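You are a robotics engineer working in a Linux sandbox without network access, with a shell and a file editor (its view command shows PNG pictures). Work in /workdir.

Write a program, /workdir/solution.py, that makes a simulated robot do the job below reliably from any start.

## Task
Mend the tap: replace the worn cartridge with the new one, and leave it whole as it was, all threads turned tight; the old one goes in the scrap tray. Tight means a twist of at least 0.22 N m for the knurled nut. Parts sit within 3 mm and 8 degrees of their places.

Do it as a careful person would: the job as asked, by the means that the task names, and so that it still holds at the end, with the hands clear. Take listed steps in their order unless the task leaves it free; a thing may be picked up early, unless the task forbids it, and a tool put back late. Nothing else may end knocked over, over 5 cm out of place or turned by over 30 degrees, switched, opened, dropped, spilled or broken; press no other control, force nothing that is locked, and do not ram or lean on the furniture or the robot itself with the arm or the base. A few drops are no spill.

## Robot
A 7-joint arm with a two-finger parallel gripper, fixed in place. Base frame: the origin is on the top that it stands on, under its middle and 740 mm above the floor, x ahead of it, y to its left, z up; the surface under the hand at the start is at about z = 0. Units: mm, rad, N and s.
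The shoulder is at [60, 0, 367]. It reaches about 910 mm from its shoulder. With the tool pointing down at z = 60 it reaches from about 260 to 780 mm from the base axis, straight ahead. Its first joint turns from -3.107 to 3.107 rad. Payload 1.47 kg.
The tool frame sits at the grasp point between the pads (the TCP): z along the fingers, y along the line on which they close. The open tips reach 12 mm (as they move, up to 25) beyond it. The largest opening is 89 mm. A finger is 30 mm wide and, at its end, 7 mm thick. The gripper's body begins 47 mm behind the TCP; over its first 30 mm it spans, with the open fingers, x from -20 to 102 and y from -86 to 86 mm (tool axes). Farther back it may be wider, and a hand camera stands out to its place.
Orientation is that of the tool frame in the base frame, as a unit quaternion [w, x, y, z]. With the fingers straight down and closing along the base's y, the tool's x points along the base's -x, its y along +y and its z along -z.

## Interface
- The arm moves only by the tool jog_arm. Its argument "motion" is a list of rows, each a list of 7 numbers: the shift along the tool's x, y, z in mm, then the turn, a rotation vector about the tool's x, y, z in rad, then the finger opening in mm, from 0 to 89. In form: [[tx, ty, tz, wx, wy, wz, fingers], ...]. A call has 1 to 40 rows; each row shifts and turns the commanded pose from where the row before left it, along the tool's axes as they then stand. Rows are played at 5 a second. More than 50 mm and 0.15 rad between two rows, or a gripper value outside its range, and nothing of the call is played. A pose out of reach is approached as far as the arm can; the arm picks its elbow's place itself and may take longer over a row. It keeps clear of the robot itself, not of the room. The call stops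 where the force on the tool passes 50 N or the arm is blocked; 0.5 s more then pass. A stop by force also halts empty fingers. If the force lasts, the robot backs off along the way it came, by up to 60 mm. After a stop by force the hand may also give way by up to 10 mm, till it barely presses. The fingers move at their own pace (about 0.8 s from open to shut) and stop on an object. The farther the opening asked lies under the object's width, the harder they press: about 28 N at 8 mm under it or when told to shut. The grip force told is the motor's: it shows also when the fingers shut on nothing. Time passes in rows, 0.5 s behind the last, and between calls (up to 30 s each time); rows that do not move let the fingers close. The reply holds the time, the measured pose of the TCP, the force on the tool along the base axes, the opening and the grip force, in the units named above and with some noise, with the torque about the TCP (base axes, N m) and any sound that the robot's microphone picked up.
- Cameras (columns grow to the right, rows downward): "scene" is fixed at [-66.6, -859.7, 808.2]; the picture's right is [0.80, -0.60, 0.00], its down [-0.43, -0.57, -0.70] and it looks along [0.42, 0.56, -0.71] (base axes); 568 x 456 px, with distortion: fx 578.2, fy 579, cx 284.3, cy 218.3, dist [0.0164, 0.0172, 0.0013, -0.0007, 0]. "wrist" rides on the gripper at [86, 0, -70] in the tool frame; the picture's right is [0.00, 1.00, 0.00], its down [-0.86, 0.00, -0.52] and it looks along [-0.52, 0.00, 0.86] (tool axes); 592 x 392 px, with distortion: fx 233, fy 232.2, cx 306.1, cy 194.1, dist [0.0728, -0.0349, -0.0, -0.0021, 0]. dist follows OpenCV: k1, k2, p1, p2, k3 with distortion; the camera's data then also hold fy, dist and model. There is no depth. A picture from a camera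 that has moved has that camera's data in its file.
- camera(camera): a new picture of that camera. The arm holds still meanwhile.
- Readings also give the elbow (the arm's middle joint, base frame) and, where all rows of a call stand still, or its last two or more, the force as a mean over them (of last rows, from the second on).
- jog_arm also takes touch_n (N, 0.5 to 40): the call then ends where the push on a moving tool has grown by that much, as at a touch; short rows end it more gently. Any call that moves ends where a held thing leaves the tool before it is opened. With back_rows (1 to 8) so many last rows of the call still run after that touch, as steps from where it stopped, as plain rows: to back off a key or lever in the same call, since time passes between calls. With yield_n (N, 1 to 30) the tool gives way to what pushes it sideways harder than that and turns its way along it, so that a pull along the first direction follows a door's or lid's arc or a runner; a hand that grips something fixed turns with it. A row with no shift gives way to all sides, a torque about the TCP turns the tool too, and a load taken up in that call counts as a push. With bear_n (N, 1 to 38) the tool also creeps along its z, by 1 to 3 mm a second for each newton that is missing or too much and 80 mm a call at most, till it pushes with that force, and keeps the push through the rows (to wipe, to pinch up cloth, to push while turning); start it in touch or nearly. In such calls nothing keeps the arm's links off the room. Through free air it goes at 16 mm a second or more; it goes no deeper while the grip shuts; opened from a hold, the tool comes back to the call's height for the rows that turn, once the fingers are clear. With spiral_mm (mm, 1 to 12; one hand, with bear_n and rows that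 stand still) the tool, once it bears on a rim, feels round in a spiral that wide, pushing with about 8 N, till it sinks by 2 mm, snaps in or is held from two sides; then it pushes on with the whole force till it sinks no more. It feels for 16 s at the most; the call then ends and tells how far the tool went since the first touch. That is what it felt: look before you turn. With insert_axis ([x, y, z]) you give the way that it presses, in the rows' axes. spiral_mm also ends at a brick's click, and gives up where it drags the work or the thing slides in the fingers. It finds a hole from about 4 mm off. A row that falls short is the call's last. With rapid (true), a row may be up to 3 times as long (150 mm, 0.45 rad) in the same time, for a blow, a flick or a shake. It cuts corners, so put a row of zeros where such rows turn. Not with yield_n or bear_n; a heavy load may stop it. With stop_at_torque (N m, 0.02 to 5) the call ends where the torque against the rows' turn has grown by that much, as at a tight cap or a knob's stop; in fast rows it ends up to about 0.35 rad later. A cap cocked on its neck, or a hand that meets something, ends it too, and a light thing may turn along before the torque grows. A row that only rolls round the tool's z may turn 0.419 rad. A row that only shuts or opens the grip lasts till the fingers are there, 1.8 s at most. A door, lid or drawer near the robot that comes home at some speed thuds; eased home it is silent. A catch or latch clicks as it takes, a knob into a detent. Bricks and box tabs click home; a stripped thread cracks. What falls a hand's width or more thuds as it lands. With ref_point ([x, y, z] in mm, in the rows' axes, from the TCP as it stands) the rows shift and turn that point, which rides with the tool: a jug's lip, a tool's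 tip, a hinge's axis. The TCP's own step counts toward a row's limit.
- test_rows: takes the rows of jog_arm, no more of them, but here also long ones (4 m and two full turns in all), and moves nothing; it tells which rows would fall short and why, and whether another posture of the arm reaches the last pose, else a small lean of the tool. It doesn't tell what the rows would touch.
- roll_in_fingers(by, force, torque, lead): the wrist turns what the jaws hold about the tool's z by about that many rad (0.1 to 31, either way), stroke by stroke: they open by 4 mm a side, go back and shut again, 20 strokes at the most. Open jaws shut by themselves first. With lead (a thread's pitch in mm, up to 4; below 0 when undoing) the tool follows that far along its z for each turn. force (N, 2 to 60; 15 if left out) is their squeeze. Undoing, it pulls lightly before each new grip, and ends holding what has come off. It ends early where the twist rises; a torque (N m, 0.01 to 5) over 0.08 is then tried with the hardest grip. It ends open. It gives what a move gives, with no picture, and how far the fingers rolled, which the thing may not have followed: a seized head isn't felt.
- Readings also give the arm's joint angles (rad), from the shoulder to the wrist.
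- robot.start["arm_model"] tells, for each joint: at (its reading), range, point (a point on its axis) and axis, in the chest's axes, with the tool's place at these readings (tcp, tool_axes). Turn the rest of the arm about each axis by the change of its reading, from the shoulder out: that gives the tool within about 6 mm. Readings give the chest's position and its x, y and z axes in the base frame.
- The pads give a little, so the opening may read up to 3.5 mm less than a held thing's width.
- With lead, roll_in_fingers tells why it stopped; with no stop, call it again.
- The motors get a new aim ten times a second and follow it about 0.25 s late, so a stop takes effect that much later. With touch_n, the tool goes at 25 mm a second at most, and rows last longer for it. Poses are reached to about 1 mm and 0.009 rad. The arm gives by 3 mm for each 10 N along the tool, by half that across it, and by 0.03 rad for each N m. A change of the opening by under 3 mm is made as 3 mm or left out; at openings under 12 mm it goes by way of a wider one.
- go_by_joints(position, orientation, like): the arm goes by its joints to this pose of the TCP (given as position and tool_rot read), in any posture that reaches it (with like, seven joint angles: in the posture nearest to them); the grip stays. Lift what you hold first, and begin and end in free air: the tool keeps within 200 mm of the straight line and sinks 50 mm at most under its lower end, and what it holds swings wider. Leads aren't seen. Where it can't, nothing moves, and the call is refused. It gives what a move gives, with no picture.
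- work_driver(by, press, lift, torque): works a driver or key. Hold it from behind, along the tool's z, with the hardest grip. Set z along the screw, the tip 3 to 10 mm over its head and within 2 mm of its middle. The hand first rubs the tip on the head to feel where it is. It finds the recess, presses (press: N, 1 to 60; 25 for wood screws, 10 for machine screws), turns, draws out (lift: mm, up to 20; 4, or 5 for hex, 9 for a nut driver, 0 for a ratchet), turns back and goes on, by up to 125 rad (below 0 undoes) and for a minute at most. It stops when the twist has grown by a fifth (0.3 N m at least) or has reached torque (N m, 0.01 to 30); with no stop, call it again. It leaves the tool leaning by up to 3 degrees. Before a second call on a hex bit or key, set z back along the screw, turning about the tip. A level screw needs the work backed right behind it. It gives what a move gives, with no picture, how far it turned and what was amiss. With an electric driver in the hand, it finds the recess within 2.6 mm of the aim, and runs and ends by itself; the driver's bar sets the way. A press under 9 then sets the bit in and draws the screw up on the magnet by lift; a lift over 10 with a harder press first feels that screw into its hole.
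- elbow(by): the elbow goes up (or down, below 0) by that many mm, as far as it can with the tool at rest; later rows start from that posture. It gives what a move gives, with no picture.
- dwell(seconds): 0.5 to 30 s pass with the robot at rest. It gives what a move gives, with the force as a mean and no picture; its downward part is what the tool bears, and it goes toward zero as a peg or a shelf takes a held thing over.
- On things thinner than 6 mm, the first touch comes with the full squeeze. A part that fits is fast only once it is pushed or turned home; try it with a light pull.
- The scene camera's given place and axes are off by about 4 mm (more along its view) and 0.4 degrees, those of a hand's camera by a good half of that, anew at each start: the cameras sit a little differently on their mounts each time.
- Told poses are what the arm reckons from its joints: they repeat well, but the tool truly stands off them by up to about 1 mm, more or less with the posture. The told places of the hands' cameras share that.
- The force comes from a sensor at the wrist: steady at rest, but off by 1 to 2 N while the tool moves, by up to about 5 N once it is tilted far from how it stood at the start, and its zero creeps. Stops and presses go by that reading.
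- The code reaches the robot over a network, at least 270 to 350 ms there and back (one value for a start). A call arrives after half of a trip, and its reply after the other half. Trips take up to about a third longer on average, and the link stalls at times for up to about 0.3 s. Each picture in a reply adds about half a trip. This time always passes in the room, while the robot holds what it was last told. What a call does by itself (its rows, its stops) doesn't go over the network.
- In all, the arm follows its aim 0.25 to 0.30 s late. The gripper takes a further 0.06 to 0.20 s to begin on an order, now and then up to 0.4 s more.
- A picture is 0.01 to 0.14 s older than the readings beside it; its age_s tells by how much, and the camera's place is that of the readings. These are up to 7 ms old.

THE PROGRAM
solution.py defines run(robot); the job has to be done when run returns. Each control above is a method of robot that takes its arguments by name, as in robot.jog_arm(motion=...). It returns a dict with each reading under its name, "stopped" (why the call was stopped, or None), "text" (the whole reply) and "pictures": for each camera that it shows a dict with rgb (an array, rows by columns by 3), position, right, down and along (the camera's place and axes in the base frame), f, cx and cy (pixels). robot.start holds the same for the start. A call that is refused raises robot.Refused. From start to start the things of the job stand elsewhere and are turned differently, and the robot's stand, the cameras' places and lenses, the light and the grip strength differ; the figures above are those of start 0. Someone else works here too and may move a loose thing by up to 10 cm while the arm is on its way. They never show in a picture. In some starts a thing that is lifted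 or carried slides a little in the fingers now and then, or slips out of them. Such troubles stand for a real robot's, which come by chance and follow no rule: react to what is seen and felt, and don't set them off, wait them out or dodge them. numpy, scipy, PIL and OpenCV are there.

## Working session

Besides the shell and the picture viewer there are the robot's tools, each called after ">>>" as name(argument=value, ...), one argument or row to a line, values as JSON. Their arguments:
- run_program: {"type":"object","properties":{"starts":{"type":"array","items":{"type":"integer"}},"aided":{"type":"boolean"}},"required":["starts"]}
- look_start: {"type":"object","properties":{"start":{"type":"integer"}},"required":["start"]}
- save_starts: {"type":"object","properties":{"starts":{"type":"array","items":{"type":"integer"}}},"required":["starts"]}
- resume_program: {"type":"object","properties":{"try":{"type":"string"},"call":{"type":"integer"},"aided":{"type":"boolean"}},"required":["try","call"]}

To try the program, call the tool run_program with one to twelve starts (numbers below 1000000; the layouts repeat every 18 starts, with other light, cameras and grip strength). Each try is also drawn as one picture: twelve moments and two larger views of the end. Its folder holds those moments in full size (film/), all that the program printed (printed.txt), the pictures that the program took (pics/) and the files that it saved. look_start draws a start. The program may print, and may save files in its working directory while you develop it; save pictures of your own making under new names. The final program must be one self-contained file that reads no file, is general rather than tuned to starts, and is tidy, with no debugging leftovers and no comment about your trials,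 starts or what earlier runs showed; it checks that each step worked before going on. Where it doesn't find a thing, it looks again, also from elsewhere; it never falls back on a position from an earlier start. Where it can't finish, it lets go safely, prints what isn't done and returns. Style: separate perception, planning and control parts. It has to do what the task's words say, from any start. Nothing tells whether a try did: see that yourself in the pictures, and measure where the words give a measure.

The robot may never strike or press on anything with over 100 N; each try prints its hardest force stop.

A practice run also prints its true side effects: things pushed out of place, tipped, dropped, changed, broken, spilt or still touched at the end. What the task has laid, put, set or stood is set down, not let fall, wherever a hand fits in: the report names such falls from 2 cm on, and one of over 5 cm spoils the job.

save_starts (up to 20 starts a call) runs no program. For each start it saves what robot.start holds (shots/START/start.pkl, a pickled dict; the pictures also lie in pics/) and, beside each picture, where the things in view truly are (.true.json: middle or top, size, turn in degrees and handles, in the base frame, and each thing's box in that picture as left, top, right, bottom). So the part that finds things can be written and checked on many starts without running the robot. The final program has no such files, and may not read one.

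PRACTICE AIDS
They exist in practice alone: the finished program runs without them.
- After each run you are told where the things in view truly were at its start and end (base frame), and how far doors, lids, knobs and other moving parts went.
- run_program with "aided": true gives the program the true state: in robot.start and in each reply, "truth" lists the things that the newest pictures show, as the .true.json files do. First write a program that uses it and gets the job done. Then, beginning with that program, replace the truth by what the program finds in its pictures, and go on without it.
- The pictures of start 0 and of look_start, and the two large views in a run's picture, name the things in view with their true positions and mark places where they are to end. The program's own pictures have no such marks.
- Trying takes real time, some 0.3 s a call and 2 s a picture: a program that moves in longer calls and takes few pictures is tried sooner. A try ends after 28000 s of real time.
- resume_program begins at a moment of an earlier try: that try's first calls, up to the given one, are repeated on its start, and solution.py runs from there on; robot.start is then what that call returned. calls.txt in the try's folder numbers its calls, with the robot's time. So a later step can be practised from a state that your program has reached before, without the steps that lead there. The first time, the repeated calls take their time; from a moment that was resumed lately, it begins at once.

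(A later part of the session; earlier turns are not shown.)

```bash
cd /workdir; cat src/d_plan.py
```

```text
# ======================================================================================
# Planning
# ======================================================================================

SHOULDER = np.array([60.0, 0.0, 367.0])
WRIST_HEIGHT, WRIST_OFFSET, ARM_LENGTH = 247.0, 76.0, 632.0
NEAREST_REACH = 200.0
EASY_REACH = (290.0, 630.0)             # between these distances from its axis the arm moves freely
CAMERA_AT = np.array([86.0, 0.0, 70.0])     # in the hand's frame
YAWS = np.radians(np.arange(0, 360, 15))
PITCHES = (-1.05, 0.52)                 # between these the hand and its camera clear the table
CARRY_HEIGHT = 42.0                     # of a carried part over the table
PLAY = 15.0                             # by how much the fingers stand wider than a fallen part
MARGIN = 30.0                           # a hand that is farther from everything counts as clear


@dataclass(frozen=True)
class Block:
    """A box with rounded edges that stands for a known thing."""
    pose: Pose
    half: tuple
    rounding: float = 0.0

    @staticmethod
    def rod(start, end, radius):
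        along = end - start
        turn = Rotation.align_vectors([along], [UP])[0].as_matrix()
        return Block(Pose((start + end) / 2, turn), (0, 0, np.linalg.norm(along) / 2), radius)

    def distance(self, points):
        beyond = np.abs(self.pose.local(points)) - self.half
        return np.linalg.norm(np.maximum(beyond, 0), axis=-1) + np.minimum(beyond.max(-1), 0) - self.rounding


def fixture_blocks(tap):
    """The board, the tap's body and the spout."""
    spout = (tap @ Pose.of(0, 0, 0, SPOUT_YAW)).at(SPOUT_LINE)
    return [Block(tap, (BOARD_HALF[0], BOARD_HALF[1] + 12, BOARD_TOP + 4)),
            Block.rod(tap.p, tap.at([0, 0, 75]), 27.0),
            *(Block.rod(start, end, 12.0) for start, end in zip(spout, spout[1:]))]


def part_blocks(part, pose):
    if part in CARTRIDGES:
        return [Block.rod(pose.at([0, 0, 12]), pose.at([0, 0, 30]), 17.0), Block.rod(pose.p, pose.at([0, 0, 60]), 7.0)]
    rounding = part.height / 2
    blocks = [Block(pose @ Pose.of(0, 0, rounding), (part.radius - rounding,) * 2 + (0,), rounding)]
    if part is HANDLE:
        blocks.append(Block.rod(*pose.at(LEVER - [5, 0, 1]), 9.0))
    return blocks


def tray_blocks(tray):
    """The four walls."""
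    x, y = TRAY_HALF - 2
    return [Block(tray @ Pose.of(*middle, 0), (*half, TRAY_RIM)) for sign in (-1, 1)
            for middle, half in (((sign * x, 0), (2, y)), ((0, sign * y), (x, 2)))]


@cache
def hand_points(opening, steep=False):
    """Points all over the hand, in its own frame; the wrist counts too if the hand leans steeply."""
    side, tip = opening / 2, np.interp(opening, [33, 70, 89], [25.5, 19, 13])
    boxes = [((-38, 38), (-53, 53), (60, 130)), ((-22, 22), (-53, 53), (47, 60)),
             ((-57, -38), (-25, 25), (85, 125)), ((75, 105), (-45, 45), (60, 105)),
             ((38, 75), (-25, 25), (85, 105)), ((-42, 42), (-42, 42), (130, 260))]
    boxes += [((-80, 80), (-105, 105), (210, 310))] * steep
    for sign in (-1, 1):
        boxes += [((-12, 12), (sign * side, sign * (side + 9)), (-tip, 15)),
                  ((-15, 15), (sign * side, sign * (side + 28)), (15, 45)),
                  ((-18, 18), (sign * side, sign * (side + 44)), (45, 72))]
    grids = (np.meshgrid(*(np.linspace(low, high, int(abs(high - low) / 20) + 2) for low, high in box)) for box in boxes)
    return np.concatenate([np.stack(grid, -1).reshape(-1, 3) for grid in grids])


class Space:
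    """The room over the table; a cell is empty once a camera has seen the table through it."""
    STEP = 12.0
    OVERHANG = 10       # layers in which a thing may stand out over empty cells

    def __init__(self):
        axes = np.arange(-600, 960, self.STEP), np.arange(-900, 900, self.STEP), np.arange(1, 25) * self.STEP
        self.cells = np.stack(np.meshgrid(*axes, indexing="ij"), -1).astype(np.float32)
        self.empty = np.zeros(self.cells.shape[:3], bool)
        self._distances = None

    def carve(self, view, tap):
        """Takes in a view; the board and the tray are low, so they count like the table."""
        low = (view.table | view.red).astype(np.uint8)
        board = tap.at([[x * BOARD_HALF[0], y * BOARD_HALF[1], BOARD_TOP]
                        for x in np.linspace(-1, 1, 5) for y in np.linspace(-1, 1, 9)])
        pixels = view.project(board[view.shows(board)])
        if len(pixels) > 2:
            cv2.fillConvexPoly(low, cv2.convexHull(pixels.round().astype(np.int32)), 1)
        low = np.pad(low, 1)
        index = np.nonzero(~self.empty)
        cells = self.cells[index]
        column, row = np.clip(view.project(cells).round() + 1, 0, np.array(low.shape[::-1]) - 1).astype(int).T
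        sight = view.camera.p - cells
        self.empty[index] = (low[row, column] > 0) & (sight[:, 2] > 0.5 * np.hypot(sight[:, 0], sight[:, 1]))
        self._distances = None

    def explain(self, blocks, margin=22.0):
        """Leaves the cells round known things to their blocks."""
        index = np.nonzero(~self.empty)
        self.empty[index] = np.min([block.distance(self.cells[index]) for block in blocks], 0) < margin
        self._distances = None

    def distance(self, points):
        """How far the points are from all that may be there."""
        if self._distances is None:
            layers = np.arange(self.empty.shape[2] + 5)
            heights = np.where(self.empty.any(-1), self.empty.argmax(-1), self.empty.shape[2])
            taken = layers < ndimage.grey_closing(heights, 3)[..., None]
            taken[..., :self.OVERHANG] |= ~self.empty[..., :self.OVERHANG]
            taken = ndimage.binary_opening(taken, np.ones((2, 2, 1)))
            self._distances = (ndimage.distance_transform_edt(~taken) - 0.7) * self.STEP
        index = (points - self.cells[0, 0, 0]) / self.STEP
        return ndimage.map_coordinates(self._distances, np.moveaxis(index, -1, 0), order=1, mode="nearest")


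def heading(point):
    return np.arctan2(point[..., 1] - SHOULDER[1], point[..., 0] - SHOULDER[0])


def radius_of(point):
    return np.linalg.norm((point - SHOULDER)[..., :2], axis=-1)


def polar(direction, radius, height):
    x, y = SHOULDER[0] + radius * np.cos(direction), SHOULDER[1] + radius * np.sin(direction)
    return np.stack([x, y, np.full_like(x, height)], -1)


def wrist_roll(hand):
    """About where the last joint stands for a hand pose."""
    return wrap(heading(hand.p) - hand.yaw)


def overreach(hand):
    """By how much a hand pose is too far for the arm."""
    wrist = hand.at(UP * WRIST_HEIGHT) - SHOULDER
    along = wrist @ hand.R[:, 2]
    return np.hypot(np.linalg.norm(wrist - along * hand.R[:, 2]) - WRIST_OFFSET, along) - ARM_LENGTH


def strain(points):
    """By how much points are nearer to the arm's axis, or farther from it, than suits the arm."""
    return np.maximum(2 * (EASY_REACH[0] - radius_of(points)), radius_of(points) - EASY_REACH[1]).clip(0)


def in_reach(hand):
    return overreach(hand) < 0 and radius_of(hand.at(UP * WRIST_HEIGHT)) > NEAREST_REACH


def drawn_in(hand, nearest=0.0):
    """The pose, shifted toward or from the arm's axis until the arm reaches it."""
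    outward = polar(heading(hand.p), 1, 0) - polar(0, 0, 0)
    hand = hand.shifted(outward * max(nearest - radius_of(hand.p), 0))
    while overreach(hand) > 0 and radius_of(hand.p) > 300:
        hand = hand.shifted(-outward * (overreach(hand) + 0.5))
    return hand


def at_height(hand, height):
    return hand.shifted(UP * (height - hand.p[2]))


def backed(hand, by):
    return hand @ Pose.of(0, 0, by)


def way_in(hand):
    return [backed(hand, by) for by in (0, 25, 50, 75, 100)]


def is_steep(hand):
    return bool(abs(hand.pitch) > 0.58)


def level(hand):
    return Pose.of(*hand.p, hand.yaw)


def line(start, goal, step):
    """Poses on the straight way; a sideways skew of the start wears off on it."""
    angles = np.array([start.yaw, np.arcsin(start.R[2, 1]), start.pitch])
    shift, turn = goal.p - start.p, wrap([goal.yaw, 0, goal.pitch] - angles)
    count = int(np.ceil(max(np.linalg.norm(shift) / step, np.abs(turn).sum() / 0.125, 1)))
    return [Pose(start.p + share * shift, Rotation.from_euler("ZXY", angles + share * turn).as_matrix())
            for share in np.arange(1, count + 1) / count]


def joined(start, corners, goal):
    """Poses on straight ways through some corners."""
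    poses = [start]
    for pose in corners:
        if np.linalg.norm(pose.p - poses[-1].p) > 3 or abs(wrap(pose.yaw - poses[-1].yaw)) > 0.02:
            poses += line(poses[-1], pose, 36.0)
    return poses[1:] + line(poses[-1], goal, 36.0)


def sweep(start, roll, goal, height, step=35.0):
    """Upright poses on a level arc round the arm's axis; the hand turns the way that its last joint allows."""
    swing = wrap(heading(goal.p) - heading(start.p))
    near, far = radius_of(start.p), radius_of(goal.p)
    turn = swing + roll - wrap(roll + wrist_roll(goal) - wrist_roll(start))
    count = int(np.ceil(max(np.hypot(far - near, swing * max(near, far)) / step, abs(turn) / 0.125, 1)))
    return [drawn_in(Pose.of(*polar(heading(start.p) + share * swing, near + share * (far - near), height),
                             start.yaw + share * turn))
            for share in np.arange(count + 1) / count]


def grasp_pose(part, place, yaw, pitch=0.0):
    """The hand on a part that stands at place; it leans about the middle of its pads."""
    return backed(Pose.of(*place.at(UP * (part.hold - 18)), yaw, pitch), 18)


def lengthwise(held):
    """Whether a part is held by its two ends."""
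    return abs(held.R[1, 2]) > 0.7


def span(part, held):
    """The width of a fallen part between the pads."""
    return part.height if lengthwise(held) else 2 * part.radius


def lean_of(held):
    """The pitch of a part in the hand."""
    return np.pi / 2 if lengthwise(held) else np.arctan2(held.R[0, 2], held.R[2, 2])


def rest_for(part, held):
    """The most nearly upright pitch for a held part to rest with, the hand's pitch for it, and what that lacks."""
    rests = np.pi * np.array([0.5] if lengthwise(held) else [0, 0.5, -0.5, 1])
    pitches = wrap(rests - lean_of(held))
    possible = np.clip(pitches, *PITCHES)
    lacks = np.abs(pitches - possible)
    index = np.argmax(lacks < np.where(rests == 0, part.steady, 0.15))
    return rests[index], possible[index], lacks[index]


def righting_cost(part, place, held):
    """How badly a hold on a part that lies at place serves to stand it up."""
    if part is WORN:
        return 0.0
    rest, pitch, lack = rest_for(part, held)
    no_better = abs(rest) > max(place.tilt - 0.3, 0)
    on_lever = (turn_y(pitch) @ held.R)[2, 0] < -0.3
    return 35 * no_better + (200 * on_lever if part is HANDLE else 120 * lack)


def holds(part, place):
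    """Ways to put the pads on a part as it lies: their height on it, the hand's yaw, and its pitches."""
    pitches = np.array([PITCHES[1], 0.3, 0.0, -0.3, -0.55, -0.8, -1.0])
    height, axis = min(WAIST, part.height / 2 + 3), np.arctan2(*place.R[1::-1, 2])
    if part is HANDLE and abs(place.R[2, 1]) > 0.7:     # on its side: one finger passes the lever by the hub's foot
        return [(0.0, axis, pitches[pitches <= 0]), (0.0, axis + np.pi, pitches[pitches >= 0])]
    if part is HANDLE:
        return [(height, place.yaw + turn, pitches) for turn in (0, np.pi)]
    if np.sin(place.tilt) < LEANING:
        return [(height, yaw, pitches) for yaw in YAWS]
    endwise = [(part.height / 2, axis + turn, pitches) for turn in (-np.pi / 2, np.pi / 2) if abs(place.R[2, 2]) < 0.3]
    return endwise + [(height, axis + turn, pitches) for turn in (0, np.pi)]


class Planner:
    """Knows where things are, and chooses hand poses and ways that keep clear of them."""
    LEANS = (0.0, 0.12, -0.12, 0.22, -0.22, 0.35, -0.35)
    TRAVEL_HEIGHTS = (150.0, 175.0, 200.0, 240.0, 290.0, 345.0)

    def __init__(self):
        self.space = Space()
        self.tap = self.tray = None
        self.places = {}        # of the parts that are not in the hand
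        self.strangers = []     # blocks for unknown things that were felt
        self.hindered = []      # hand poses that something was in the way of

    def home(self, part):
        return self.tap.shifted(UP * part.home)

    def on_tap(self, place):
        return np.hypot(*(place.p - self.tap.p)[:2]) < 15 and place.p[2] > 60

    def in_tray(self, points, margin=0.0):
        return self.tray is not None and np.all(np.abs(self.tray.local(points)[..., :2]) < TRAY_HALF - margin)

    def tray_holds(self, place, margin=0.0):
        """Whether all of the worn cartridge is over the tray."""
        return self.in_tray(place.at(part_points(WORN)), margin)

    def ground(self, point):
        """The height that a loose part stands at."""
        if np.all(np.abs(self.tap.local(point)[:2]) < BOARD_HALF):
            return BOARD_TOP
        return TRAY_FLOOR if self.in_tray(point) else 0.0

    def blocks(self, without=None):
        blocks = fixture_blocks(self.tap) + self.strangers + (tray_blocks(self.tray) if self.tray else [])
        return blocks + [block for part, place in self.places.items() if part is not without
                         for block in part_blocks(part, place)]

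    def room(self, points):
        """How far points are from all that is known or may be there."""
        return np.min([self.space.distance(points)] + [block.distance(points) for block in self.blocks()], 0)

    def in_sight(self, points, view):
        """Whether only empty room lies between a wrist camera and each of some points near the table."""
        fingers = Block(view.hand @ Pose.of(0, 0, 30), (20, 95, 55))
        rays = points[:, None] + np.linspace(-0.06, 0.9, 25)[:, None] * (view.camera.p - points)[:, None]
        return np.all(np.minimum(self.room(rays), fingers.distance(rays)) > 3, 1)

    def crowding(self, hands, points, blocks):
        """A cost that is 0 where the points, riding with the hand poses, are clear of everything."""
        points = np.array([hand.at(points) for hand in hands])
        unseen = np.clip(1 - self.space.distance(points) / MARGIN, 0, 1)
        known = np.min([block.distance(points) for block in blocks], 0) if blocks else np.full(unseen.shape, MARGIN)
        costs = unseen ** 2 + np.clip(1 - known / MARGIN, 0, 1) ** 2 + 10 * np.clip(8 - known, 0, 10)
        return costs.sum(1).max()

    def cost(self, hand, points, blocks):
        """How bad it is to bring the hand to a pose along its own axis."""
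        if not in_reach(hand):
            return np.inf
        tried = sum((abs(np.sin(hand.yaw - other.yaw)) < 0.4) + 2 * (np.trace(hand.R.T @ other.R) > 2.8)
                    for other in self.hindered if np.hypot(*(hand.p - other.p)[:2]) < 20)
        return self.crowding(way_in(hand), points, blocks) + roll_cost(hand) + 50 * tried

    def cramped(self, part):
        """Whether the hand has no room to take a standing part from above."""
        points, blocks = hand_points(part.opening), self.blocks(without=part)
        return not any(min(block.distance(pose.at(points)).min() for pose in way_in(hand) for block in blocks) > 0
                       for hand in self.grasps(part)[:5])

    def tap_pose(self, part, yaws):
        """The hand on a part that sits on the tap, with the best of the yaws from the lever."""
        hands = [grasp_pose(part, self.home(part), self.tap.yaw + yaw) for yaw in yaws]
        return min(hands, key=lambda hand: self.cost(hand, hand_points(part.opening), []))

    def grasps(self, part):
        """Hand poses for a loose part, the best first."""
        place, points, blocks = self.places[part], hand_points(part.opening), self.blocks(without=part)
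        yaws = place.yaw + (np.array([0, np.pi]) if part is HANDLE else YAWS)

        def cost(hand):
            fitting = at_height(self.tap @ place.inverse() @ hand, part.home + part.hold)
            keyed = part in (HANDLE, NEW)
            return self.cost(hand, points, blocks) + 60 * abs(hand.pitch) + keyed * min(self.cost(fitting, points, []), 20)
        hands = [grasp_pose(part, place, yaw, lean) for yaw in yaws for lean in self.LEANS]
        return ranked({hand: cost(hand) for hand in hands})

    def awkward_costs(self, part, place):
        """Hand poses for a part that has fallen or is cramped, with their costs; good ones let it be stood up."""
        blocks, costs = self.blocks(without=part), {}
        for height, yaw, pitches in holds(part, place):
            pad = place.at(UP * height)
            for pitch in pitches:
                hand = backed(Pose.of(*pad[:2], max(pad[2], self.ground(pad) + 15), yaw, pitch), 18)
                held = hand.inverse() @ place
                inward = is_steep(hand) * (1 - np.cos(yaw - heading(hand.p)))
                costs[hand] = (self.cost(hand, hand_points(span(part, held) + PLAY, is_steep(hand)), blocks)
                               + 5 * abs(pitch) + 10 * lengthwise(held) + 40 * inward + righting_cost(part, place, held))
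        return costs

    def awkward_grasps(self, part):
        return ranked(self.awkward_costs(part, self.places[part]))

    def free_spots(self, start, steep):
        """Points of free table, with a cost that is low near the tap and near start, and where there is much room."""
        spots = level_grid(SHOULDER, 720, 20.0, 12.0).reshape(-1, 3)
        spots = spots[self.room(spots) > 50]
        x, y, _ = self.tap.local(spots).T
        beyond_spout = np.abs(wrap(np.arctan2(y, x) - SPOUT_YAW)) < 0.8
        directions, radii = heading(spots), radius_of(spots)
        shares = np.linspace(0, 1, 15)[:, None]
        ways = polar(directions + shares * wrap(heading(start.p) - directions), radii + shares * (radius_of(start.p) - radii), 130)
        wrists = polar(directions, radii - 215, 135) if steep else spots
        costs = (0.5 * (np.hypot(x, y) + np.abs(y)) + 0.6 * np.hypot(*(spots - start.p).T[:2]) + 120 * beyond_spout
                 + 5 * (70 - self.space.distance(ways).min(0)).clip(0) + 3 * np.maximum(strain(spots), strain(wrists))
                 + 6 * (90 - self.room(spots)).clip(0) + 1000 * (self.room(spots) < 60)
                 + 8 * steep * (130 - self.room(wrists)).clip(0))
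        return [(spots[index], costs[index] / 50) for index in np.argsort(costs)]

    def parkings(self, part, held, start):
        """Hand poses that set a held part on free table, as upright as can be, the best first."""
        rest, pitch, _ = rest_for(part, held)
        steep = bool(pitch < -0.6)
        points = hand_points(max(part.opening, span(part, held) + 22 * steep), steep)
        points, blocks = np.concatenate([points, held.at(part_points(part))]), self.blocks()
        costs = {}
        for spot, cost in self.free_spots(start, steep)[:80 if steep else 25]:
            for turn in wrap(heading(spot) + np.array([-0.15, 0, 0.15]) - start.yaw if steep else YAWS[::2]):
                hand = setting(part, held, spot, 0.0, start.yaw + turn, pitch)
                costs[hand] = self.cost(hand, points, blocks) + cost + 0.6 * abs(turn)
        if rest:        # it will still lie, and has to be taken again from there
            costs = {hand: costs[hand] + min(*self.awkward_costs(part, hand @ held).values(), 80)
                     for hand in ranked(costs)[:24]}
        return ranked(costs)

    def scrappings(self, held, start):
        """Hand poses that set the held cartridge in the tray, standing or lying, the best first."""
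        lean = lean_of(held)
        square = np.round(lean / (np.pi / 2)) * np.pi / 2 - lean
        points, blocks = hand_points(span(WORN, held) + PLAY), self.blocks()
        costs = {}
        for x, y in product((-1, 0, 1), repeat=2):
            spot = self.tray.at([*(TRAY_HALF - 32) * [x, y], 0])
            for yaw, more in product(self.tray.yaw + YAWS[::2], self.LEANS + (0.5, -0.5)):
                hand = setting(WORN, held, spot, TRAY_FLOOR, yaw, np.clip(square + more, *PITCHES))
                if self.tray_holds(hand @ held, 12):
                    costs[hand] = (self.cost(hand, points, blocks) + 40 * abs(hand.pitch - square)
                                   + 3 * (abs(x) + abs(y)) + abs(wrap(yaw - start.yaw)))
        return ranked(costs)

    def route(self, start, roll, goal, points):
        """The lowest clear way: straight up, across, and down to the goal."""
        blocks = self.blocks() if self.tap else []
        ways = []
        for height in self.TRAVEL_HEIGHTS[0 if self.tap else -1:]:
            height = max(height, goal.p[2], min(start.p[2], 180))
            across = sweep(start, roll, goal, height)
            ways.append((self.crowding(across[2:-2] or across, points, blocks) + height / 25, across))
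        across = min(ways, key=lambda way: way[0])[1]
        up = [drawn_in(pose) for pose in line(start, at_height(level(start), across[0].p[2]), 25.0)]
        down = [drawn_in(pose) for pose in line(at_height(level(goal), across[0].p[2]), goal, 25.0)]
        return up + across[1:] + down

    def lowest(self, hand, opening, margin, floor, load=np.zeros((0, 3))):
        """The lowest height from which up a hand pose, and what it carries, keeps a margin from everything."""
        heights = np.arange(floor, self.TRAVEL_HEIGHTS[-1], 6.0)
        points = at_height(hand, 0).at(np.concatenate([hand_points(opening, is_steep(hand)), load]))
        blocked = np.any(self.room(points + heights[:, None, None] * UP) < margin, 1)
        return heights[blocked].max(initial=floor - 6.0) + 6.0

    def carriages(self, start, roll, goal, part, held):
        """Low ways for a held part, which cross the board's edge by the shortest line; the best first."""
        load = held.at(part_points(part))
        floor = CARRY_HEIGHT - min((load @ pose.R[2]).min() for pose in (start, level(start), goal))
        leaving, coming = (np.hypot(*((pose @ held).p - self.tap.p)[:2]) < 15 for pose in (start, goal))
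        ways = []
        for side in (1, -1) if leaving != coming else (0,):
            aside = self.tap.R[:, 0] * side * (BOARD_HALF[0] + part.radius + 20)
            first = drawn_in(level(start).shifted(aside), NEAREST_REACH + 15) if leaving else level(start)
            last = drawn_in(level(goal).shifted(aside), NEAREST_REACH + 15) if coming else level(goal)
            across = sweep(first, wrap(roll + wrap(wrist_roll(first) - wrist_roll(start))), last, floor, 18.0)
            poses = [start] + line(start, first, 30.0)[:-1] + across + line(last, goal, 30.0)
            heights = ndimage.maximum_filter1d([self.lowest(pose, span(part, held), 15.0, floor, load) for pose in poses], 3)
            heights[-1] = max(heights[-1], goal.p[2])
            heights = np.minimum(np.maximum.accumulate(heights), np.maximum.accumulate(heights[::-1])[::-1])
            poses = [drawn_in(at_height(pose, height)) for pose, height in zip(poses, heights)]
            track = np.array([pose.p for pose in poses])
            lengths = np.linalg.norm(np.diff(track, axis=0), axis=1)
            ways.append((lengths @ (heights - floor + 20 + strain(track) / 2)[1:], joined(start, poses, goal)))
        return [poses for _, poses in sorted(ways, key=lambda way: way[0])]

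    def viewpoints(self, point, roll):
        """Low hand poses that show a point freely from three sides, beginning near the last joint's roll."""
        rolls = np.linspace(1, -1, 9) * np.copysign(2.3, roll)
        hands = [drawn_in(Pose.of(*point[:2], 150, heading(point) - roll) @ Pose.of(15, 0, 0), 240.0) for roll in rolls]
        heights = np.array([self.lowest(hand, 89, 25.0, point[2] + 110) for hand in hands])
        hands = [drawn_in(at_height(hand, height)) for hand, height in zip(hands, heights)]
        sights = np.array([np.linspace(point + UP * WAIST, hand.at(CAMERA_AT), 30)[5:] for hand in hands])
        room = np.min([block.distance(sights) for block in self.blocks()], (0, 2))
        faults = np.clip(20 - room, 0, 25) / 10 + heights / 80

        def worth(trio):
            return np.sqrt(np.diff(trio)).sum() - faults[list(trio)].sum()
        return [hands[index] for index in max(combinations(range(len(hands)), 3), key=worth)]

    def lookout(self, point, height, roll=0.0):
        """A hand pose from which the camera shows a point and what is round it."""
        return drawn_in(Pose.of(*point[:2], height, heading(point) - roll), nearest=260.0)


def roll_cost(hand):
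    roll = abs(wrist_roll(hand))
    return 0.2 * roll + 60 * max(roll - 2.4, 0) ** 2


def setting(part, held, spot, ground, yaw, pitch):
    """The hand pose with this yaw and pitch in which a held part touches the ground at a spot."""
    hand = Pose.of(0, 0, 0, yaw, pitch)
    place = hand @ held
    return hand.shifted([*(spot - place.at(UP * WAIST))[:2], ground - underside(part, place)])


def ranked(costs):
    """The hand poses of finite cost, the best first."""
    return sorted((hand for hand in costs if np.isfinite(costs[hand])), key=costs.get)
```

```bash
cd /workdir; cat src/b_view.py src/c_fit.py
```

```text
# ======================================================================================
# Perception
# ======================================================================================

def told_camera(picture):
    axes = np.column_stack([picture["right"], picture["down"], picture["along"]])
    return Pose(np.array(picture["position"], float), Rotation.from_matrix(axes).as_matrix())


class View:
    """One picture with its camera, and the hand that carried it, if any."""

    def __init__(self, picture, camera, hand=None):
        self.rgb = np.asarray(picture["rgb"], np.float32)
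        self.camera, self.hand = camera, hand
        self.focal = np.array([picture["f"], picture.get("fy", picture["f"])], float)
        self.centre = np.array([picture["cx"], picture["cy"]], float)
        self.dist = np.array(picture.get("dist", [0] * 5), float)

    def project(self, points, camera=None):
        """Pixels of points; those outside the lens's cone land far outside the picture."""
        q = (camera or self.camera).local(points)
        depth = np.maximum(q[..., 2], 1e-3)
        x, y = q[..., 0] / depth, q[..., 1] / depth
        r = np.minimum(x * x + y * y, 2.6)
        k1, k2, p1, p2, k3 = self.dist
        gain = 1 + r * (k1 + r * (k2 + r * k3))
        inside = r < 2.6
        u = x * gain + inside * (2 * p1 * x * y + p2 * (r + 2 * x * x))
        v = y * gain + inside * (p1 * (r + 2 * y * y) + 2 * p2 * x * y)
        return np.clip(np.stack([u, v], -1) * self.focal + self.centre, -9999, 9999)

    def shows(self, points, border=2):
        pixels = self.project(points)
        return np.all((pixels > border) & (pixels < np.array(self.rgb.shape[1::-1]) - 1 - border), -1)

    @staticmethod
    def sample(image, pixels, outside=0.0):
        """Interpolated values of an image at a two-dimensional array of pixels."""
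        pixels = pixels.astype(np.float32)
        return cv2.remap(np.asarray(image, np.float32), pixels[..., 0], pixels[..., 1], cv2.INTER_LINEAR,
                         borderValue=(outside,) * 3)

    @cached_property
    def log(self):
        return np.log(cv2.GaussianBlur(self.rgb, (0, 0), 0.7) + 6)

    @cached_property
    def grey(self):
        return np.sqrt(self.rgb.mean(-1) + 4)

    @cached_property
    def warm(self):
        """Log ratios red over green and green over blue."""
        return self.log[..., 0] - self.log[..., 1], self.log[..., 1] - self.log[..., 2]

    @cached_property
    def wood(self):
        rg, gb = self.warm
        return (rg > 0.08) & (rg < 0.62) & (gb > 0.22)

    @cached_property
    def red(self):
        rg, gb = self.warm
        return (rg > 0.7) & (gb < 0.45 * rg)

    @cached_property
    def yellow(self):
        rg, gb = self.warm
        return gb - 2 * np.abs(rg) > 0.3

    @cached_property
    def blue(self):
        return self.log[..., 2] - self.log[..., :2].max(-1) > 0.35

    @cached_property
    def table(self):
        """Pixels that show the green table top."""
        rg, gb = (cv2.GaussianBlur(ratio, (0, 0), 1.0) for ratio in self.warm)
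        green = (gb - rg) / 2
        fits = (rg < 0) & (gb > -0.1) & (self.rgb[..., 1] > 18)
        sure = green[fits & (green > 0.11)]
        if sure.size < 500:
            return np.zeros(green.shape, bool)
        mask = (fits & (green > 0.64 * np.median(sure))).astype(np.uint8)
        return cv2.morphologyEx(mask, cv2.MORPH_OPEN, np.ones((4, 4), np.uint8)) > 0

    @cached_property
    def steel(self):
        return ~(self.table | self.wood | self.red | self.yellow | self.blue)

    @cached_property
    def ridges(self):
        """For eight directions of the normal, how clear an edge each pixel shows, from 0 to 1."""
        light = cv2.GaussianBlur(np.sqrt(self.rgb + 4), (0, 0), 0.8)
        dx, dy = cv2.Sobel(light, -1, 1, 0), cv2.Sobel(light, -1, 0, 1)
        slopes = np.array([np.linalg.norm(np.cos(angle) * dx + np.sin(angle) * dy, axis=-1)
                           for angle in np.arange(8) * np.pi / 8], np.float32)
        clear = np.maximum(slopes - 1.5 * np.roll(slopes, 4, 0), 0)
        return clear / (clear + 3 * np.median(slopes) + 1.5)

    @cached_property
    def wide_ridges(self):
        return ndimage.gaussian_filter(ndimage.maximum_filter(self.ridges, (1, 3, 3)), (0, 1, 1))


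def level_grid(centre, reach, step, height):
    offsets = np.arange(-round(reach / step), round(reach / step) + 1) * step
    x, y = np.meshgrid(centre[0] + offsets, centre[1] + offsets, indexing="ij")
    return np.stack([x, y, np.full_like(x, height)], -1)


def find_rectangle(view, mask, height, half, hollow, centre, reach, step):
    """Best place on the table for a level rectangle (with a hollow) that mask shows, and its score."""
    grid = level_grid(centre, reach, step, height)
    pixels = view.project(grid)
    seen, table = view.sample(mask, pixels), view.sample(view.table, pixels)
    offsets = level_grid((0, 0), np.hypot(*half) + 30, step, 0)
    best = (None, -np.inf)
    yaws = np.radians(np.arange(0, 180, 6))
    for _ in range(2):
        for yaw in yaws:
            local = np.abs(offsets @ turn_z(yaw))[..., :2]
            whole = np.all(local < half, -1)
            within = whole & ~np.all(local < hollow, -1)
            around = np.all(local < half + 28, -1) & ~np.all(local < half + 6, -1)
            core = np.all(local < hollow - 6, -1)
            around = around / around.sum()
            score = (fftconvolve(seen, within / within.sum() - around - 0.7 * core / max(core.sum(), 1), "same")
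                     + 0.6 * fftconvolve(table, around - whole / whole.sum(), "same"))
            index = np.unravel_index(score.argmax(), score.shape)
            if score[index] > best[1]:
                best = (Pose.of(*grid[index][:2], 0, yaw), score[index])
        yaws = best[0].yaw + np.radians([-4, -2, 2, 4])
    return best


def find_board(view, centre=(250, 0), reach=850):
    """The tap's board, roughly; the lever's side is taken to be the one toward the robot."""
    board, score = find_rectangle(view, view.wood, BOARD_TOP - 4, BOARD_HALF, BOARD_HALF - 15, centre, reach, 4.0)
    if score < 0.6:
        return None
    return board if board.R[:, 0] @ board.p < 0 else board @ Pose.of(0, 0, 0, np.pi)


def find_tray(view, centre=(250, 0), reach=850, step=5.0):
    tray, score = find_rectangle(view, view.red, 18, TRAY_HALF, np.zeros(2), centre, reach, step)
    return tray if score > 0.85 else None


# An outline is a line on a thing across which one colour channel falls off, going outward.
CHANNELS = {"grey": (1 / 3, 1 / 3, 1 / 3), "wood": (1.0, 0.0, 0.0), "steel": (0.0, 0.0, 1.0), "red": (1.0, -0.5, -0.5),
            "blue": (-0.5, -0.5, 1.0), "yellow": (0.5, 0.5, -1.0), "brown": (1.0, -1.0, 0.0)}
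ANY = "any"     # in place of a channel: the colour changes in some way


@dataclass
class Outline:
    points: np.ndarray
    along: np.ndarray
    outward: np.ndarray
    channel: str
    either_way: bool = False    # the channel may also rise
    weight: float = 1.0

    def only(self, keep):
        return replace(self, points=self.points[keep], along=self.along[keep], outward=self.outward[keep])

    def seen(self, view, pose):
        """Its pixels in a view, and their outward normals."""
        pixels, along, outward = (view.project(pose.at(self.points + shift))
                                  for shift in (0, 0.5 * self.along, 0.5 * self.outward))
        normals = (along - pixels)[:, ::-1] * [1, -1]
        normals /= np.linalg.norm(normals, axis=1, keepdims=True) + 1e-9
        return pixels, normals * np.sign(np.sum(normals * (outward - pixels), 1))[:, None]


def circle(centre, radius, channel, count=48, inward=False, **more):
    angles = np.linspace(0, 2 * np.pi, count, endpoint=False)
    radial = np.column_stack([np.cos(angles), np.sin(angles), np.zeros(count)])
    return Outline(centre + radius * radial, np.cross(UP, radial), -radial if inward else radial, channel, **more)


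def segment(start, end, outward, channel, count, **more):
    start, end = np.array(start, float), np.array(end, float)
    along = (end - start) / np.linalg.norm(end - start)
    return Outline(np.linspace(start, end, count), np.tile(along, (count, 1)), np.tile(outward, (count, 1)),
                   channel, **more)


def dot_outlines(height):
    return [circle([0, -DOT_OFFSET, height], 3.0, "red", 16, weight=1.5),
            circle([0, DOT_OFFSET, height], 3.0, "blue", 16, weight=1.5)]


def tap_outlines(eye):
    """The handle's dots, and those top edges of the board that stand out clearly from eye."""
    outlines = dot_outlines(HANDLE.home + DOT_HEIGHT)
    for axis in (0, 1):
        for sign in (-1, 1):
            outward, along = sign * np.eye(3)[axis], np.eye(3)[1 - axis]
            middle = outward * BOARD_HALF[axis] + UP * BOARD_TOP
            span = along * (BOARD_HALF[1 - axis] - 8)
            slant = (eye - middle) @ outward / (eye[2] - BOARD_TOP)
            if not -0.01 < slant < 0.3:
                edge = segment(middle - span, middle + span, outward, "wood", 20 if axis else 40)
                outlines.append(edge.only(np.abs(edge.points[:, 1]) > 45))
    return outlines


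def facing(ring, eye, low, high):
    """The arc of a circle that faces eye by between low and high, as a cosine."""
    share = ring.points[:, :2] @ eye[:2] / np.hypot(*ring.points[0, :2]) / np.hypot(*eye[:2])
    return ring.only((low <= share) & (share <= high))


def cartridge_outlines(part, eye):
    """The visible edges of the body and the collar."""
    colour = "blue" if part is NEW else "brown"
    across = np.cross(UP, eye) / np.hypot(*eye[:2])
    if np.hypot(*eye[:2]) < 0.2 * eye[2]:
        outlines = [circle([0, 0, 32], 16.5, colour)]
    else:
        outlines = [segment(side * 16.5 + 4 * UP, side * 16.5 + 28 * UP, side, colour, 8) for side in (across, -across)]
        outlines += [facing(circle([0, 0, 0.2], 16.5, colour), eye, 0.3, 1),
                     facing(circle([0, 0, 44.9], 11.7, "grey", either_way=True), eye, -0.85, -0.1)]
    if part is NEW:
        outlines.append(facing(circle([0, 0, 31.8], 12.3, colour, inward=True), eye, 0.3, 1))
    return outlines


def part_outlines(part, eye):
    """What can be seen of a part from eye, which is given in the part's own frame."""
    if part is HANDLE:
        lever = [segment([45, y, 24], [70, y, 26], [0, np.sign(y), 0], "grey", 8, either_way=True, weight=0.5)
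                 for y in (-8.5, 8.5)]
        return dot_outlines(DOT_HEIGHT) + [circle([0, 0, 28], 17.0, "grey", 32, either_way=True, weight=0.5)] + lever
    if part is DOME:
        return [circle([0, 0, 28], 12.85, "steel", inward=True), circle([0, 0, 28], 18.7, "grey", either_way=True),
                facing(circle([0, 0, 19.8], 26.8, "grey", either_way=True), eye, 0.4, 1)]
    if part is NUT:
        return [circle([0, 0, 16], 12.3, "yellow", inward=True), circle([0, 0, 15.6], 23.8, "yellow")]
    return cartridge_outlines(part, eye)


@cache
def section(part):
    """The solid of a part's round body, as a raster over radius and height in half millimetres."""
    raster = np.zeros((64, 144), np.uint8)
    cv2.fillPoly(raster, [np.round(2 * np.array(part.profile)[:, ::-1] + [2, 0]).astype(np.int32)], 1)
    return cv2.erode(raster, np.ones((3, 3), np.uint8)) > 0


def handle_details(eye):
    """The three edges of the lever that face eye, and the dots or the socket."""
    faces = np.sign(np.cross(LEVER[1] - LEVER[0], eye - LEVER[0])[[0, 2, 1]] * [0, 1, -1])
    pieces = [segment(*(LEVER + side), side, ANY, 16) for side in faces * LEVER_HALF * [[0, 1, 1], [0, 1, -1], [0, -1, 1]]]
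    if eye[2] > DOT_HEIGHT + 0.25 * np.hypot(*eye[:2]):
        pieces += dot_outlines(DOT_HEIGHT)
    if eye[2] < -0.25 * np.hypot(*eye[:2]):
        corners = np.array([[1, 1, 0], [-1, 1, 0], [-1, -1, 0], [1, -1, 0], [1, 1, 0]]) * SOCKET_HALF
        pieces += [segment(start, end, start + end, ANY, 5) for start, end in zip(corners, corners[1:])]
    return pieces


def body_outline(part, eye):
    """The creases and the silhouette of a part that can be seen from eye, however it lies."""
    pieces = []
    for (r0, z0), (r1, z1) in zip(part.profile, part.profile[1:] + part.profile[:1]):
        if r0:
            pieces.append(circle([0, 0, z0], r0, ANY, int(1.6 * r0)))
        if z1 > z0 and r0:
            cosine = (r0 + (z0 - eye[2]) * (r0 - r1) / (z1 - z0)) / (np.hypot(*eye[:2]) + 1e-6)
            for side in (-1, 1) * bool(abs(cosine) < 1):
                radial = turn_z(np.arctan2(eye[1], eye[0]) + side * np.arccos(cosine))[:, 0]
                pieces.append(segment(r0 * radial + z0 * UP, r1 * radial + z1 * UP, radial, ANY, int((z1 - z0) / 3) + 1))
    if part is HANDLE:
        pieces += handle_details(eye)
    outline = Outline(*(np.concatenate([getattr(piece, field) for piece in pieces])
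                        for field in ("points", "along", "outward")), ANY)
    sight = (eye - outline.points) / np.linalg.norm(eye - outline.points, axis=1, keepdims=True)
    rays = outline.points[:, None] + np.arange(1, 56, 1.3)[:, None] * sight[:, None]
    radius, height = np.hypot(rays[..., 0], rays[..., 1]), rays[..., 2]
    hidden = section(part)[np.clip(2 * radius + 0.5, 0, 63).astype(int), np.clip(2 * height + 2.5, 0, 143).astype(int)]
    return outline.only(~hidden.any(1))


class Edges:
    """Where the picture has the edges that belong to the outlines of a thing near a pose."""

    def __init__(self, view, pose, outlines, reach):
        steps = np.arange(-reach - 1.5, reach + 1.6, 0.5)
        found = []
        for outline in outlines:
            pixels, normals = outline.seen(view, pose)
            profile = view.sample(view.rgb, pixels[:, None] + steps[:, None] * normals[:, None])
            fall = (profile[:, :-4] + profile[:, 1:-3] - profile[:, 3:-1] - profile[:, 4:]) / 2
            fall = np.abs(fall).mean(-1) if outline.channel is ANY else fall @ CHANNELS[outline.channel]
            fall = np.abs(fall) if outline.either_way else fall
            offsets = steps[2:-2]
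            peak = 1 + np.argmax((fall * (1 - 0.4 * (offsets / (reach + 0.5)) ** 2))[:, 1:-1], 1)
            before, top, after = (fall[np.arange(len(peak)), peak + k] for k in (-1, 0, 1))
            offset = offsets[peak] + 0.25 * np.clip((after - before) / (2 * top - before - after + 1e-6), -1, 1)
            clear = (top > 3.5) & (top >= before) & (top >= after) & view.shows(pose.at(outline.points), reach + 3)
            found.append((outline.points, pixels + offset[:, None] * normals, normals,
                          clear * np.clip(top / 15, 0, 1) * outline.weight))
        self.view = view
        self.points, self.pixels, self.normals, self.weights = map(np.concatenate, zip(*found))

    def misses(self, pose, camera=None):
        return np.sum((self.view.project(pose.at(self.points), camera) - self.pixels) * self.normals, 1)

    def support(self, pose):
        """The share of the outlines that the picture bears out."""
        return np.mean((self.weights > 0) & (np.abs(self.misses(pose)) < 1.0))


def solve(misses, spread):
    """The change that makes the misses (in pixels) least; spread tells what change to expect."""
    spread = np.asarray(spread, float)

    def terms(scaled):
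        miss = misses(scaled * spread) / 0.4
        return np.append(np.sign(miss) * np.sqrt(np.log1p(miss ** 2)), scaled)
    return least_squares(terms, np.zeros(len(spread)), method="lm", max_nfev=30 * len(spread)).x * spread


def calibrate(views, tap, mount):
    """Fits the tap's place and the camera's place on the hand to views of the whole tap."""
    for reach in (6, 4, 2, 2):
        edges = [Edges(view, tap, tap_outlines(tap.local(view.camera.p)), reach) for view in views]

        def changed(change):
            return tap @ Pose.of(*change[:2], 0, change[2]), mount.nudged(change[3:])

        def misses(change):
            pose, trial = changed(change)
            return np.concatenate([e.weights * e.misses(pose, e.view.hand @ trial) for e in edges]) / (reach / 2)
        tap, mount = changed(solve(misses, [10, 10, 0.05, 3, 3, 5, 0.006, 0.006, 0.006]))
        for view in views:
            view.camera = view.hand @ mount
    return tap, mount, np.median([e.support(tap) for e in edges])


def find_dots(views, centre, reach, height):
    """Best place for the handle's pair of dots at a height: their middle and yaw, and a score."""
    grid = level_grid(centre, reach, 1.0, height)
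    marks = []
    for view in views:
        log = view.sample(view.log, view.project(grid))
        spots = cv2.GaussianBlur(log, (0, 0), 1.3) - cv2.GaussianBlur(log, (0, 0), 5.0)
        marks.append([spots[..., 0] - spots[..., 1:].max(-1), spots[..., 2] - spots[..., :2].max(-1)])
    red, blue = np.mean(marks, 0)
    best = (None, -np.inf)
    for yaw in np.radians(np.arange(0, 360, 10)):
        dx, dy, _ = turn_z(yaw) @ [0, DOT_OFFSET, 0]
        score = np.minimum(*(cv2.warpAffine(image, np.array([[1, 0, sign * dy], [0, 1, sign * dx]]), image.shape[::-1])
                             for image, sign in ((red, 1), (blue, -1))))
        index = np.unravel_index(score.argmax(), score.shape)
        if score[index] > best[1]:
            best = (Pose.of(*grid[index], yaw), score[index])
    return best


# How far a part may be from where it is thought to be: shifts and turns in the hand's axes.
STANDING = (4, 4, 0, 0, 0, 0.1)
ON_AXIS = (0, 0, 4, 0, 0, 0.1)
ASKEW = (3, 3, 6, 0.1, 0.1, 0.2)
IN_FINGERS = (2, 1, 4, 0, 0.05, 0.03)
SLID = (3, 1, 4, 0, 0, 0.03)


def fit_part(view, part, pose, spread, reaches=(5, 2.5, 1.5)):
    """Draws a part's pose onto its edges in a view; returns the pose and how well it is borne out."""
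    spread = np.array(spread, float) * [1, 1, 1, 1, 1, part is HANDLE]
    for reach in reaches:
        edges = Edges(view, pose, part_outlines(part, pose.local(view.camera.p)), reach)
        frame = Pose(pose.at(UP * part.height), view.hand.R)
        within = frame.inverse() @ pose
        change = solve(lambda c: edges.weights * edges.misses(frame.nudged(c) @ within) / max(reach / 2, 1), spread)
        pose = frame.nudged(change) @ within
    return pose, edges.support(pose)


def find_slide(view, part, pose):
    """The pose of a held part that may have slid or swung between the pads, and its support."""
    best = fit_part(view, part, pose, SLID)
    guesses = [pose.shifted(view.hand.R @ [x, 0, z]) for x in np.arange(-18, 19, 3) for z in np.arange(-18, 22, 3)]
    outlines = part_outlines(part, pose.local(view.camera.p))
    guesses.sort(key=lambda guess: -Edges(view, guess, outlines, 3).weights.sum())
    for guess, spread in [(guess, SLID) for guess in guesses[:4]] + [(guess, IN_FINGERS) for guess in guesses[:4]]:
        fit = fit_part(view, part, guess, spread, reaches=(5, 2.5, 1.5, 1.5))
        if fit[1] > best[1] + 0.12:
            best = fit
    return best


def ring_contrast(image, step, inside, outside):
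    """For each cell of a level grid, the mean over one ring round it less that over another."""
    radius = np.linalg.norm(level_grid((0, 0), max(inside + outside), step, 0), axis=-1)
    plus, minus = ((low <= radius) & (radius <= high) for low, high in (inside, outside))
    return fftconvolve(image, plus / plus.sum() - minus / minus.sum(), "same")


def peaks(grid, score, allowed, size):
    """The allowed points of a grid where the score is the highest in a window, the best first."""
    chosen = allowed & (score == ndimage.maximum_filter(score, size))
    return grid[chosen][np.argsort(-score[chosen])]


def round_marks(view, part, centre, reach, ground):
    """A few places where the view shows the colours of a round part that stands on the ground."""
    if part is NUT:
        image, height, inside, outside = view.yellow, 16, (14, 21), (32, 40)
    elif part is DOME:
        image, height, inside, outside = view.log[..., 2], 28, (14, 17.5), (0, 10)
    else:
        image, height, inside, outside = view.blue if part is NEW else view.wood, 18, (0, 16), (38, 46)
    grid = level_grid(centre, reach + 40, 1.5, ground + height)
    score = ring_contrast(view.sample(image, view.project(grid)), 1.5, inside, outside)
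    near = view.shows(grid, 8) & (np.linalg.norm(grid[..., :2] - centre[:2], axis=-1) < reach)
    return [Pose.of(*point[:2], ground) for point in peaks(grid, score, near & (score > 0.15), 21)[:6]]


def find_part(view, part, centre, reach, ground):
    """A part that stands on the ground within reach of centre: its pose and support, or None and 0."""
    if part is HANDLE:
        dots, score = find_dots([view], centre, reach, ground + DOT_HEIGHT)
        guesses = [dots.shifted(-UP * DOT_HEIGHT)] if score > 0.12 else []
    else:
        guesses = round_marks(view, part, centre, reach, ground)
    fits = [fit_part(view, part, guess, STANDING) for guess in guesses]
    return max(fits, key=lambda fit: fit[1], default=(None, 0.0))


def colour_of(view, part):
    """The pixels that may belong to a part."""
    return view.yellow if part is NUT else view.blue if part is NEW else view.wood if part is WORN else view.steel


def find_strays(view, part, centre, reach, in_sight):
    """Points of the table, the likeliest first, where a view shows a patch of a part's colour and size.

    in_sight tells for points whether nothing that is known stands between them and the camera.
    """
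    grid = level_grid(centre, reach, 4.0, 14.0)
    patches = view.sample(colour_of(view, part), view.project(grid)) * view.shows(grid)
    patches[patches > 0] *= in_sight(grid[patches > 0], view)
    score = ring_contrast(patches, 4.0, (0, part.radius), (48, 60))
    return peaks(grid * [1, 1, 0], score, score > 0.2, 13)


@cache
def skin_points(part):
    """Points on the part that have its colour."""
    corners = np.array(part.profile[:3] if part is NEW else part.profile, float)
    rings = [circle([0, 0, height], 0.92 * radius, ANY, 10).points for radius, height in (corners[1:] + corners[:-1]) / 2]
    return np.concatenate(rings + [np.linspace(*LEVER, 25)] * (part is HANDLE))


def likeness(views, part, pose, shifts=np.zeros((1, 3)), wide=False):
    """How well the views agree with a part at a pose, for each of some shifts of it."""
    total = 0.0
    for view in views:
        pixels, normals = body_outline(part, pose.local(view.camera.p)).seen(view, pose)
        layers = np.round(np.arctan2(normals[:, 1], normals[:, 0]) * 8 / np.pi).astype(int) % 8
        middle = pose.at(UP * WAIST)
        moves = view.project(middle + shifts) - view.project(middle)
        ridges = view.wide_ridges if wide else view.ridges
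        total += mean_at([ridges[layer] for layer in layers], pixels, moves)
        skin = view.project(pose.at(skin_points(part)))
        total += 0.3 * mean_at([colour_of(view, part)] * len(skin), skin, moves)
    return total / len(views)


def mean_at(images, pixels, moves):
    """The mean over the pixels, each in its own image, for each of some moves of all of them."""
    moves = np.clip(moves.round(), -80, 80).astype(int)
    low, size = moves.min(0), np.ptp(moves, axis=0) + 1
    total = np.zeros(size[::-1], np.float32)
    for image, (column, row) in zip(images, pixels.round().astype(int) + low):
        patch = image[max(row, 0):max(row + size[1], 0), max(column, 0):max(column + size[0], 0)]
        total[max(-row, 0):max(-row, 0) + patch.shape[0], max(-column, 0):max(-column, 0) + patch.shape[1]] += patch
    return total[moves[:, 1] - low[1], moves[:, 0] - low[0]] / len(pixels)


def fit_body(views, part, pose):
    """Draws a part's pose onto its edges in several views."""
    for reach in (5, 3, 2):
        edges = [Edges(view, pose, [body_outline(part, pose.local(view.camera.p))], reach) for view in views]
        frame = pose @ Pose.of(0, 0, WAIST)

        def changed(change):
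            return frame.nudged(change) @ Pose.of(0, 0, -WAIST)
        pose = changed(solve(lambda c: np.concatenate([e.weights * e.misses(changed(c)) for e in edges]) / reach,
                             (3, 3, 3, 0.1, 0.1, 0.1 * (part is HANDLE))))
    return pose


def part_points(part):
    """Points on the corners of a part."""
    points = [circle([0, 0, height], radius, "grey", 8).points for radius, height in part.profile if radius]
    return np.concatenate(points + [np.linspace(*LEVER, 4) + side * LEVER_HALF for side in (-1, 1)] * (part is HANDLE))


def underside(part, pose):
    return pose.at(part_points(part))[:, 2].min()


def attitudes(part):
    """Turns with which a part may rest: a round one may lean any way, the whole handle rests in four ways."""
    if part is HANDLE:
        rests = Rotation.from_euler("YXZ", [[0, 0, 0], [177, 0, 0], [0, 90, -9], [0, -90, 9]], degrees=True).as_matrix()
        counts = [48] * 4
    else:
        tilts = np.radians([0, 25, 50, 72, 90, 108, 130, 155, 180])
        rests, counts = map(turn_y, tilts), np.maximum(np.round(32 * np.sin(tilts)), 1).astype(int)
    return [turn_z(2 * np.pi * step / count) @ rest for rest, count in zip(rests, counts) for step in range(count)]


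def resting_guesses(views, part, point):
    """The likeliest poses of a part that stands, lies or leans near a point and a little over it."""
    flat = level_grid((0, 0), 30, 2.0, 0).reshape(-1, 3)
    shifts = np.concatenate([flat + UP * lift for lift in (0, 4, 8, 13, 18, 23)])
    guesses = {}
    for turn in attitudes(part):
        pose = Pose(point, turn) @ Pose.of(0, 0, -WAIST)
        pose = pose.shifted(UP * (point[2] - underside(part, pose)))
        scores = likeness(views, part, pose, shifts, wide=True)
        guesses[pose.shifted(shifts[scores.argmax()])] = scores.max() - 0.03 * abs(np.sin(2 * pose.tilt))
    return sorted(guesses, key=guesses.get)[-10:]


def lever_guesses(views, hubs):
    """The likeliest poses of the handle for some poses of its hub, which looks much the same either way up."""
    hubs = hubs + [hub @ Pose.of(0, 0, HUB.profile[-1][1], 0, np.pi) for hub in hubs]
    guesses = [hub @ Pose.of(0, 0, 0, yaw) for hub in hubs for yaw in np.radians(np.arange(0, 360, 6))]
    guesses = [guess for guess in guesses if underside(HANDLE, guess) > -10]
    return sorted(guesses, key=lambda guess: likeness(views, HANDLE, guess, wide=True)[0])[-10:]


def clearness(views, part, pose):
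    """How much better the views bear out a part at a pose than a little beside it, where edges fit by chance."""
    beside = [pose.shifted(shift) for shift in circle(np.zeros(3), 7.0, ANY, 6).points]
    gains, colours = [], []
    for view in views:
        outline = body_outline(part, pose.local(view.camera.p))
        support, *chance = (Edges(view, trial, [outline], 2).support(trial) for trial in [pose] + beside)
        gains.append(support - np.mean(chance))
        colours.append(view.sample(colour_of(view, part), view.project(pose.at(skin_points(part)))[None]))
    return np.mean(gains) * min(np.mean(colours) / 0.5, 1)


def best_fits(views, part, guesses):
    """The guesses drawn onto the part's edges, the best first."""
    fits = [fit_body(views, part, guess) for guess in guesses]
    return sorted(fits, key=lambda fit: -likeness(views, part, fit)[0] - clearness(views, part, fit))


def find_body(views, part, point):
    """The pose of a part near a point, however it lies, and its clearness."""
    found = []
    for _ in range(2):
        guesses = resting_guesses(views, part, point)
        if part is HANDLE:
            guesses += lever_guesses(views, best_fits(views, HUB, resting_guesses(views, HUB, point))[:2])
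        found = best_fits(views, part, guesses + found)[:1]
        aside = (found[0].at(UP * WAIST) - point) * [1, 1, 0]
        if np.linalg.norm(aside) < 15:
            break
        point = point + aside
    return found[0], clearness(views, part, found[0])


def find_lug(views, pose):
    """The new cartridge's pose with x along its lug, a white block on the blue body, and a score."""
    yaws = np.radians(np.arange(0, 360, 2))
    radial = np.column_stack([np.cos(yaws), np.sin(yaws), 0 * yaws])
    total, weights = 0.0, 0.3
    for view in views:
        points = pose.p + radial[:, None] * np.array([17.5, 18.5, 19.0, 19.0])[:, None] + np.outer([28, 28, 26, 23], UP)
        light = view.sample(view.rgb[..., 0], view.project(points)).mean(1)
        middle, sides = ndimage.uniform_filter1d(light, 5, mode="wrap"), ndimage.uniform_filter1d(light, 3, mode="wrap")
        contrast = np.log((middle + 15) / (np.maximum(np.roll(sides, 9), np.roll(sides, -9)) + 15))
        sight = view.camera.p - points[:, 0]
        distance = np.linalg.norm(sight, axis=1)
        weight = (np.sum(sight * radial, 1) / distance > -0.15) * view.shows(points[:, 0]) * (200 / distance) ** 2
        total, weights = total + weight * contrast, weights + weight
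    score = total / weights
    return Pose.of(*pose.p, yaws[score.argmax()]), score.max()
```

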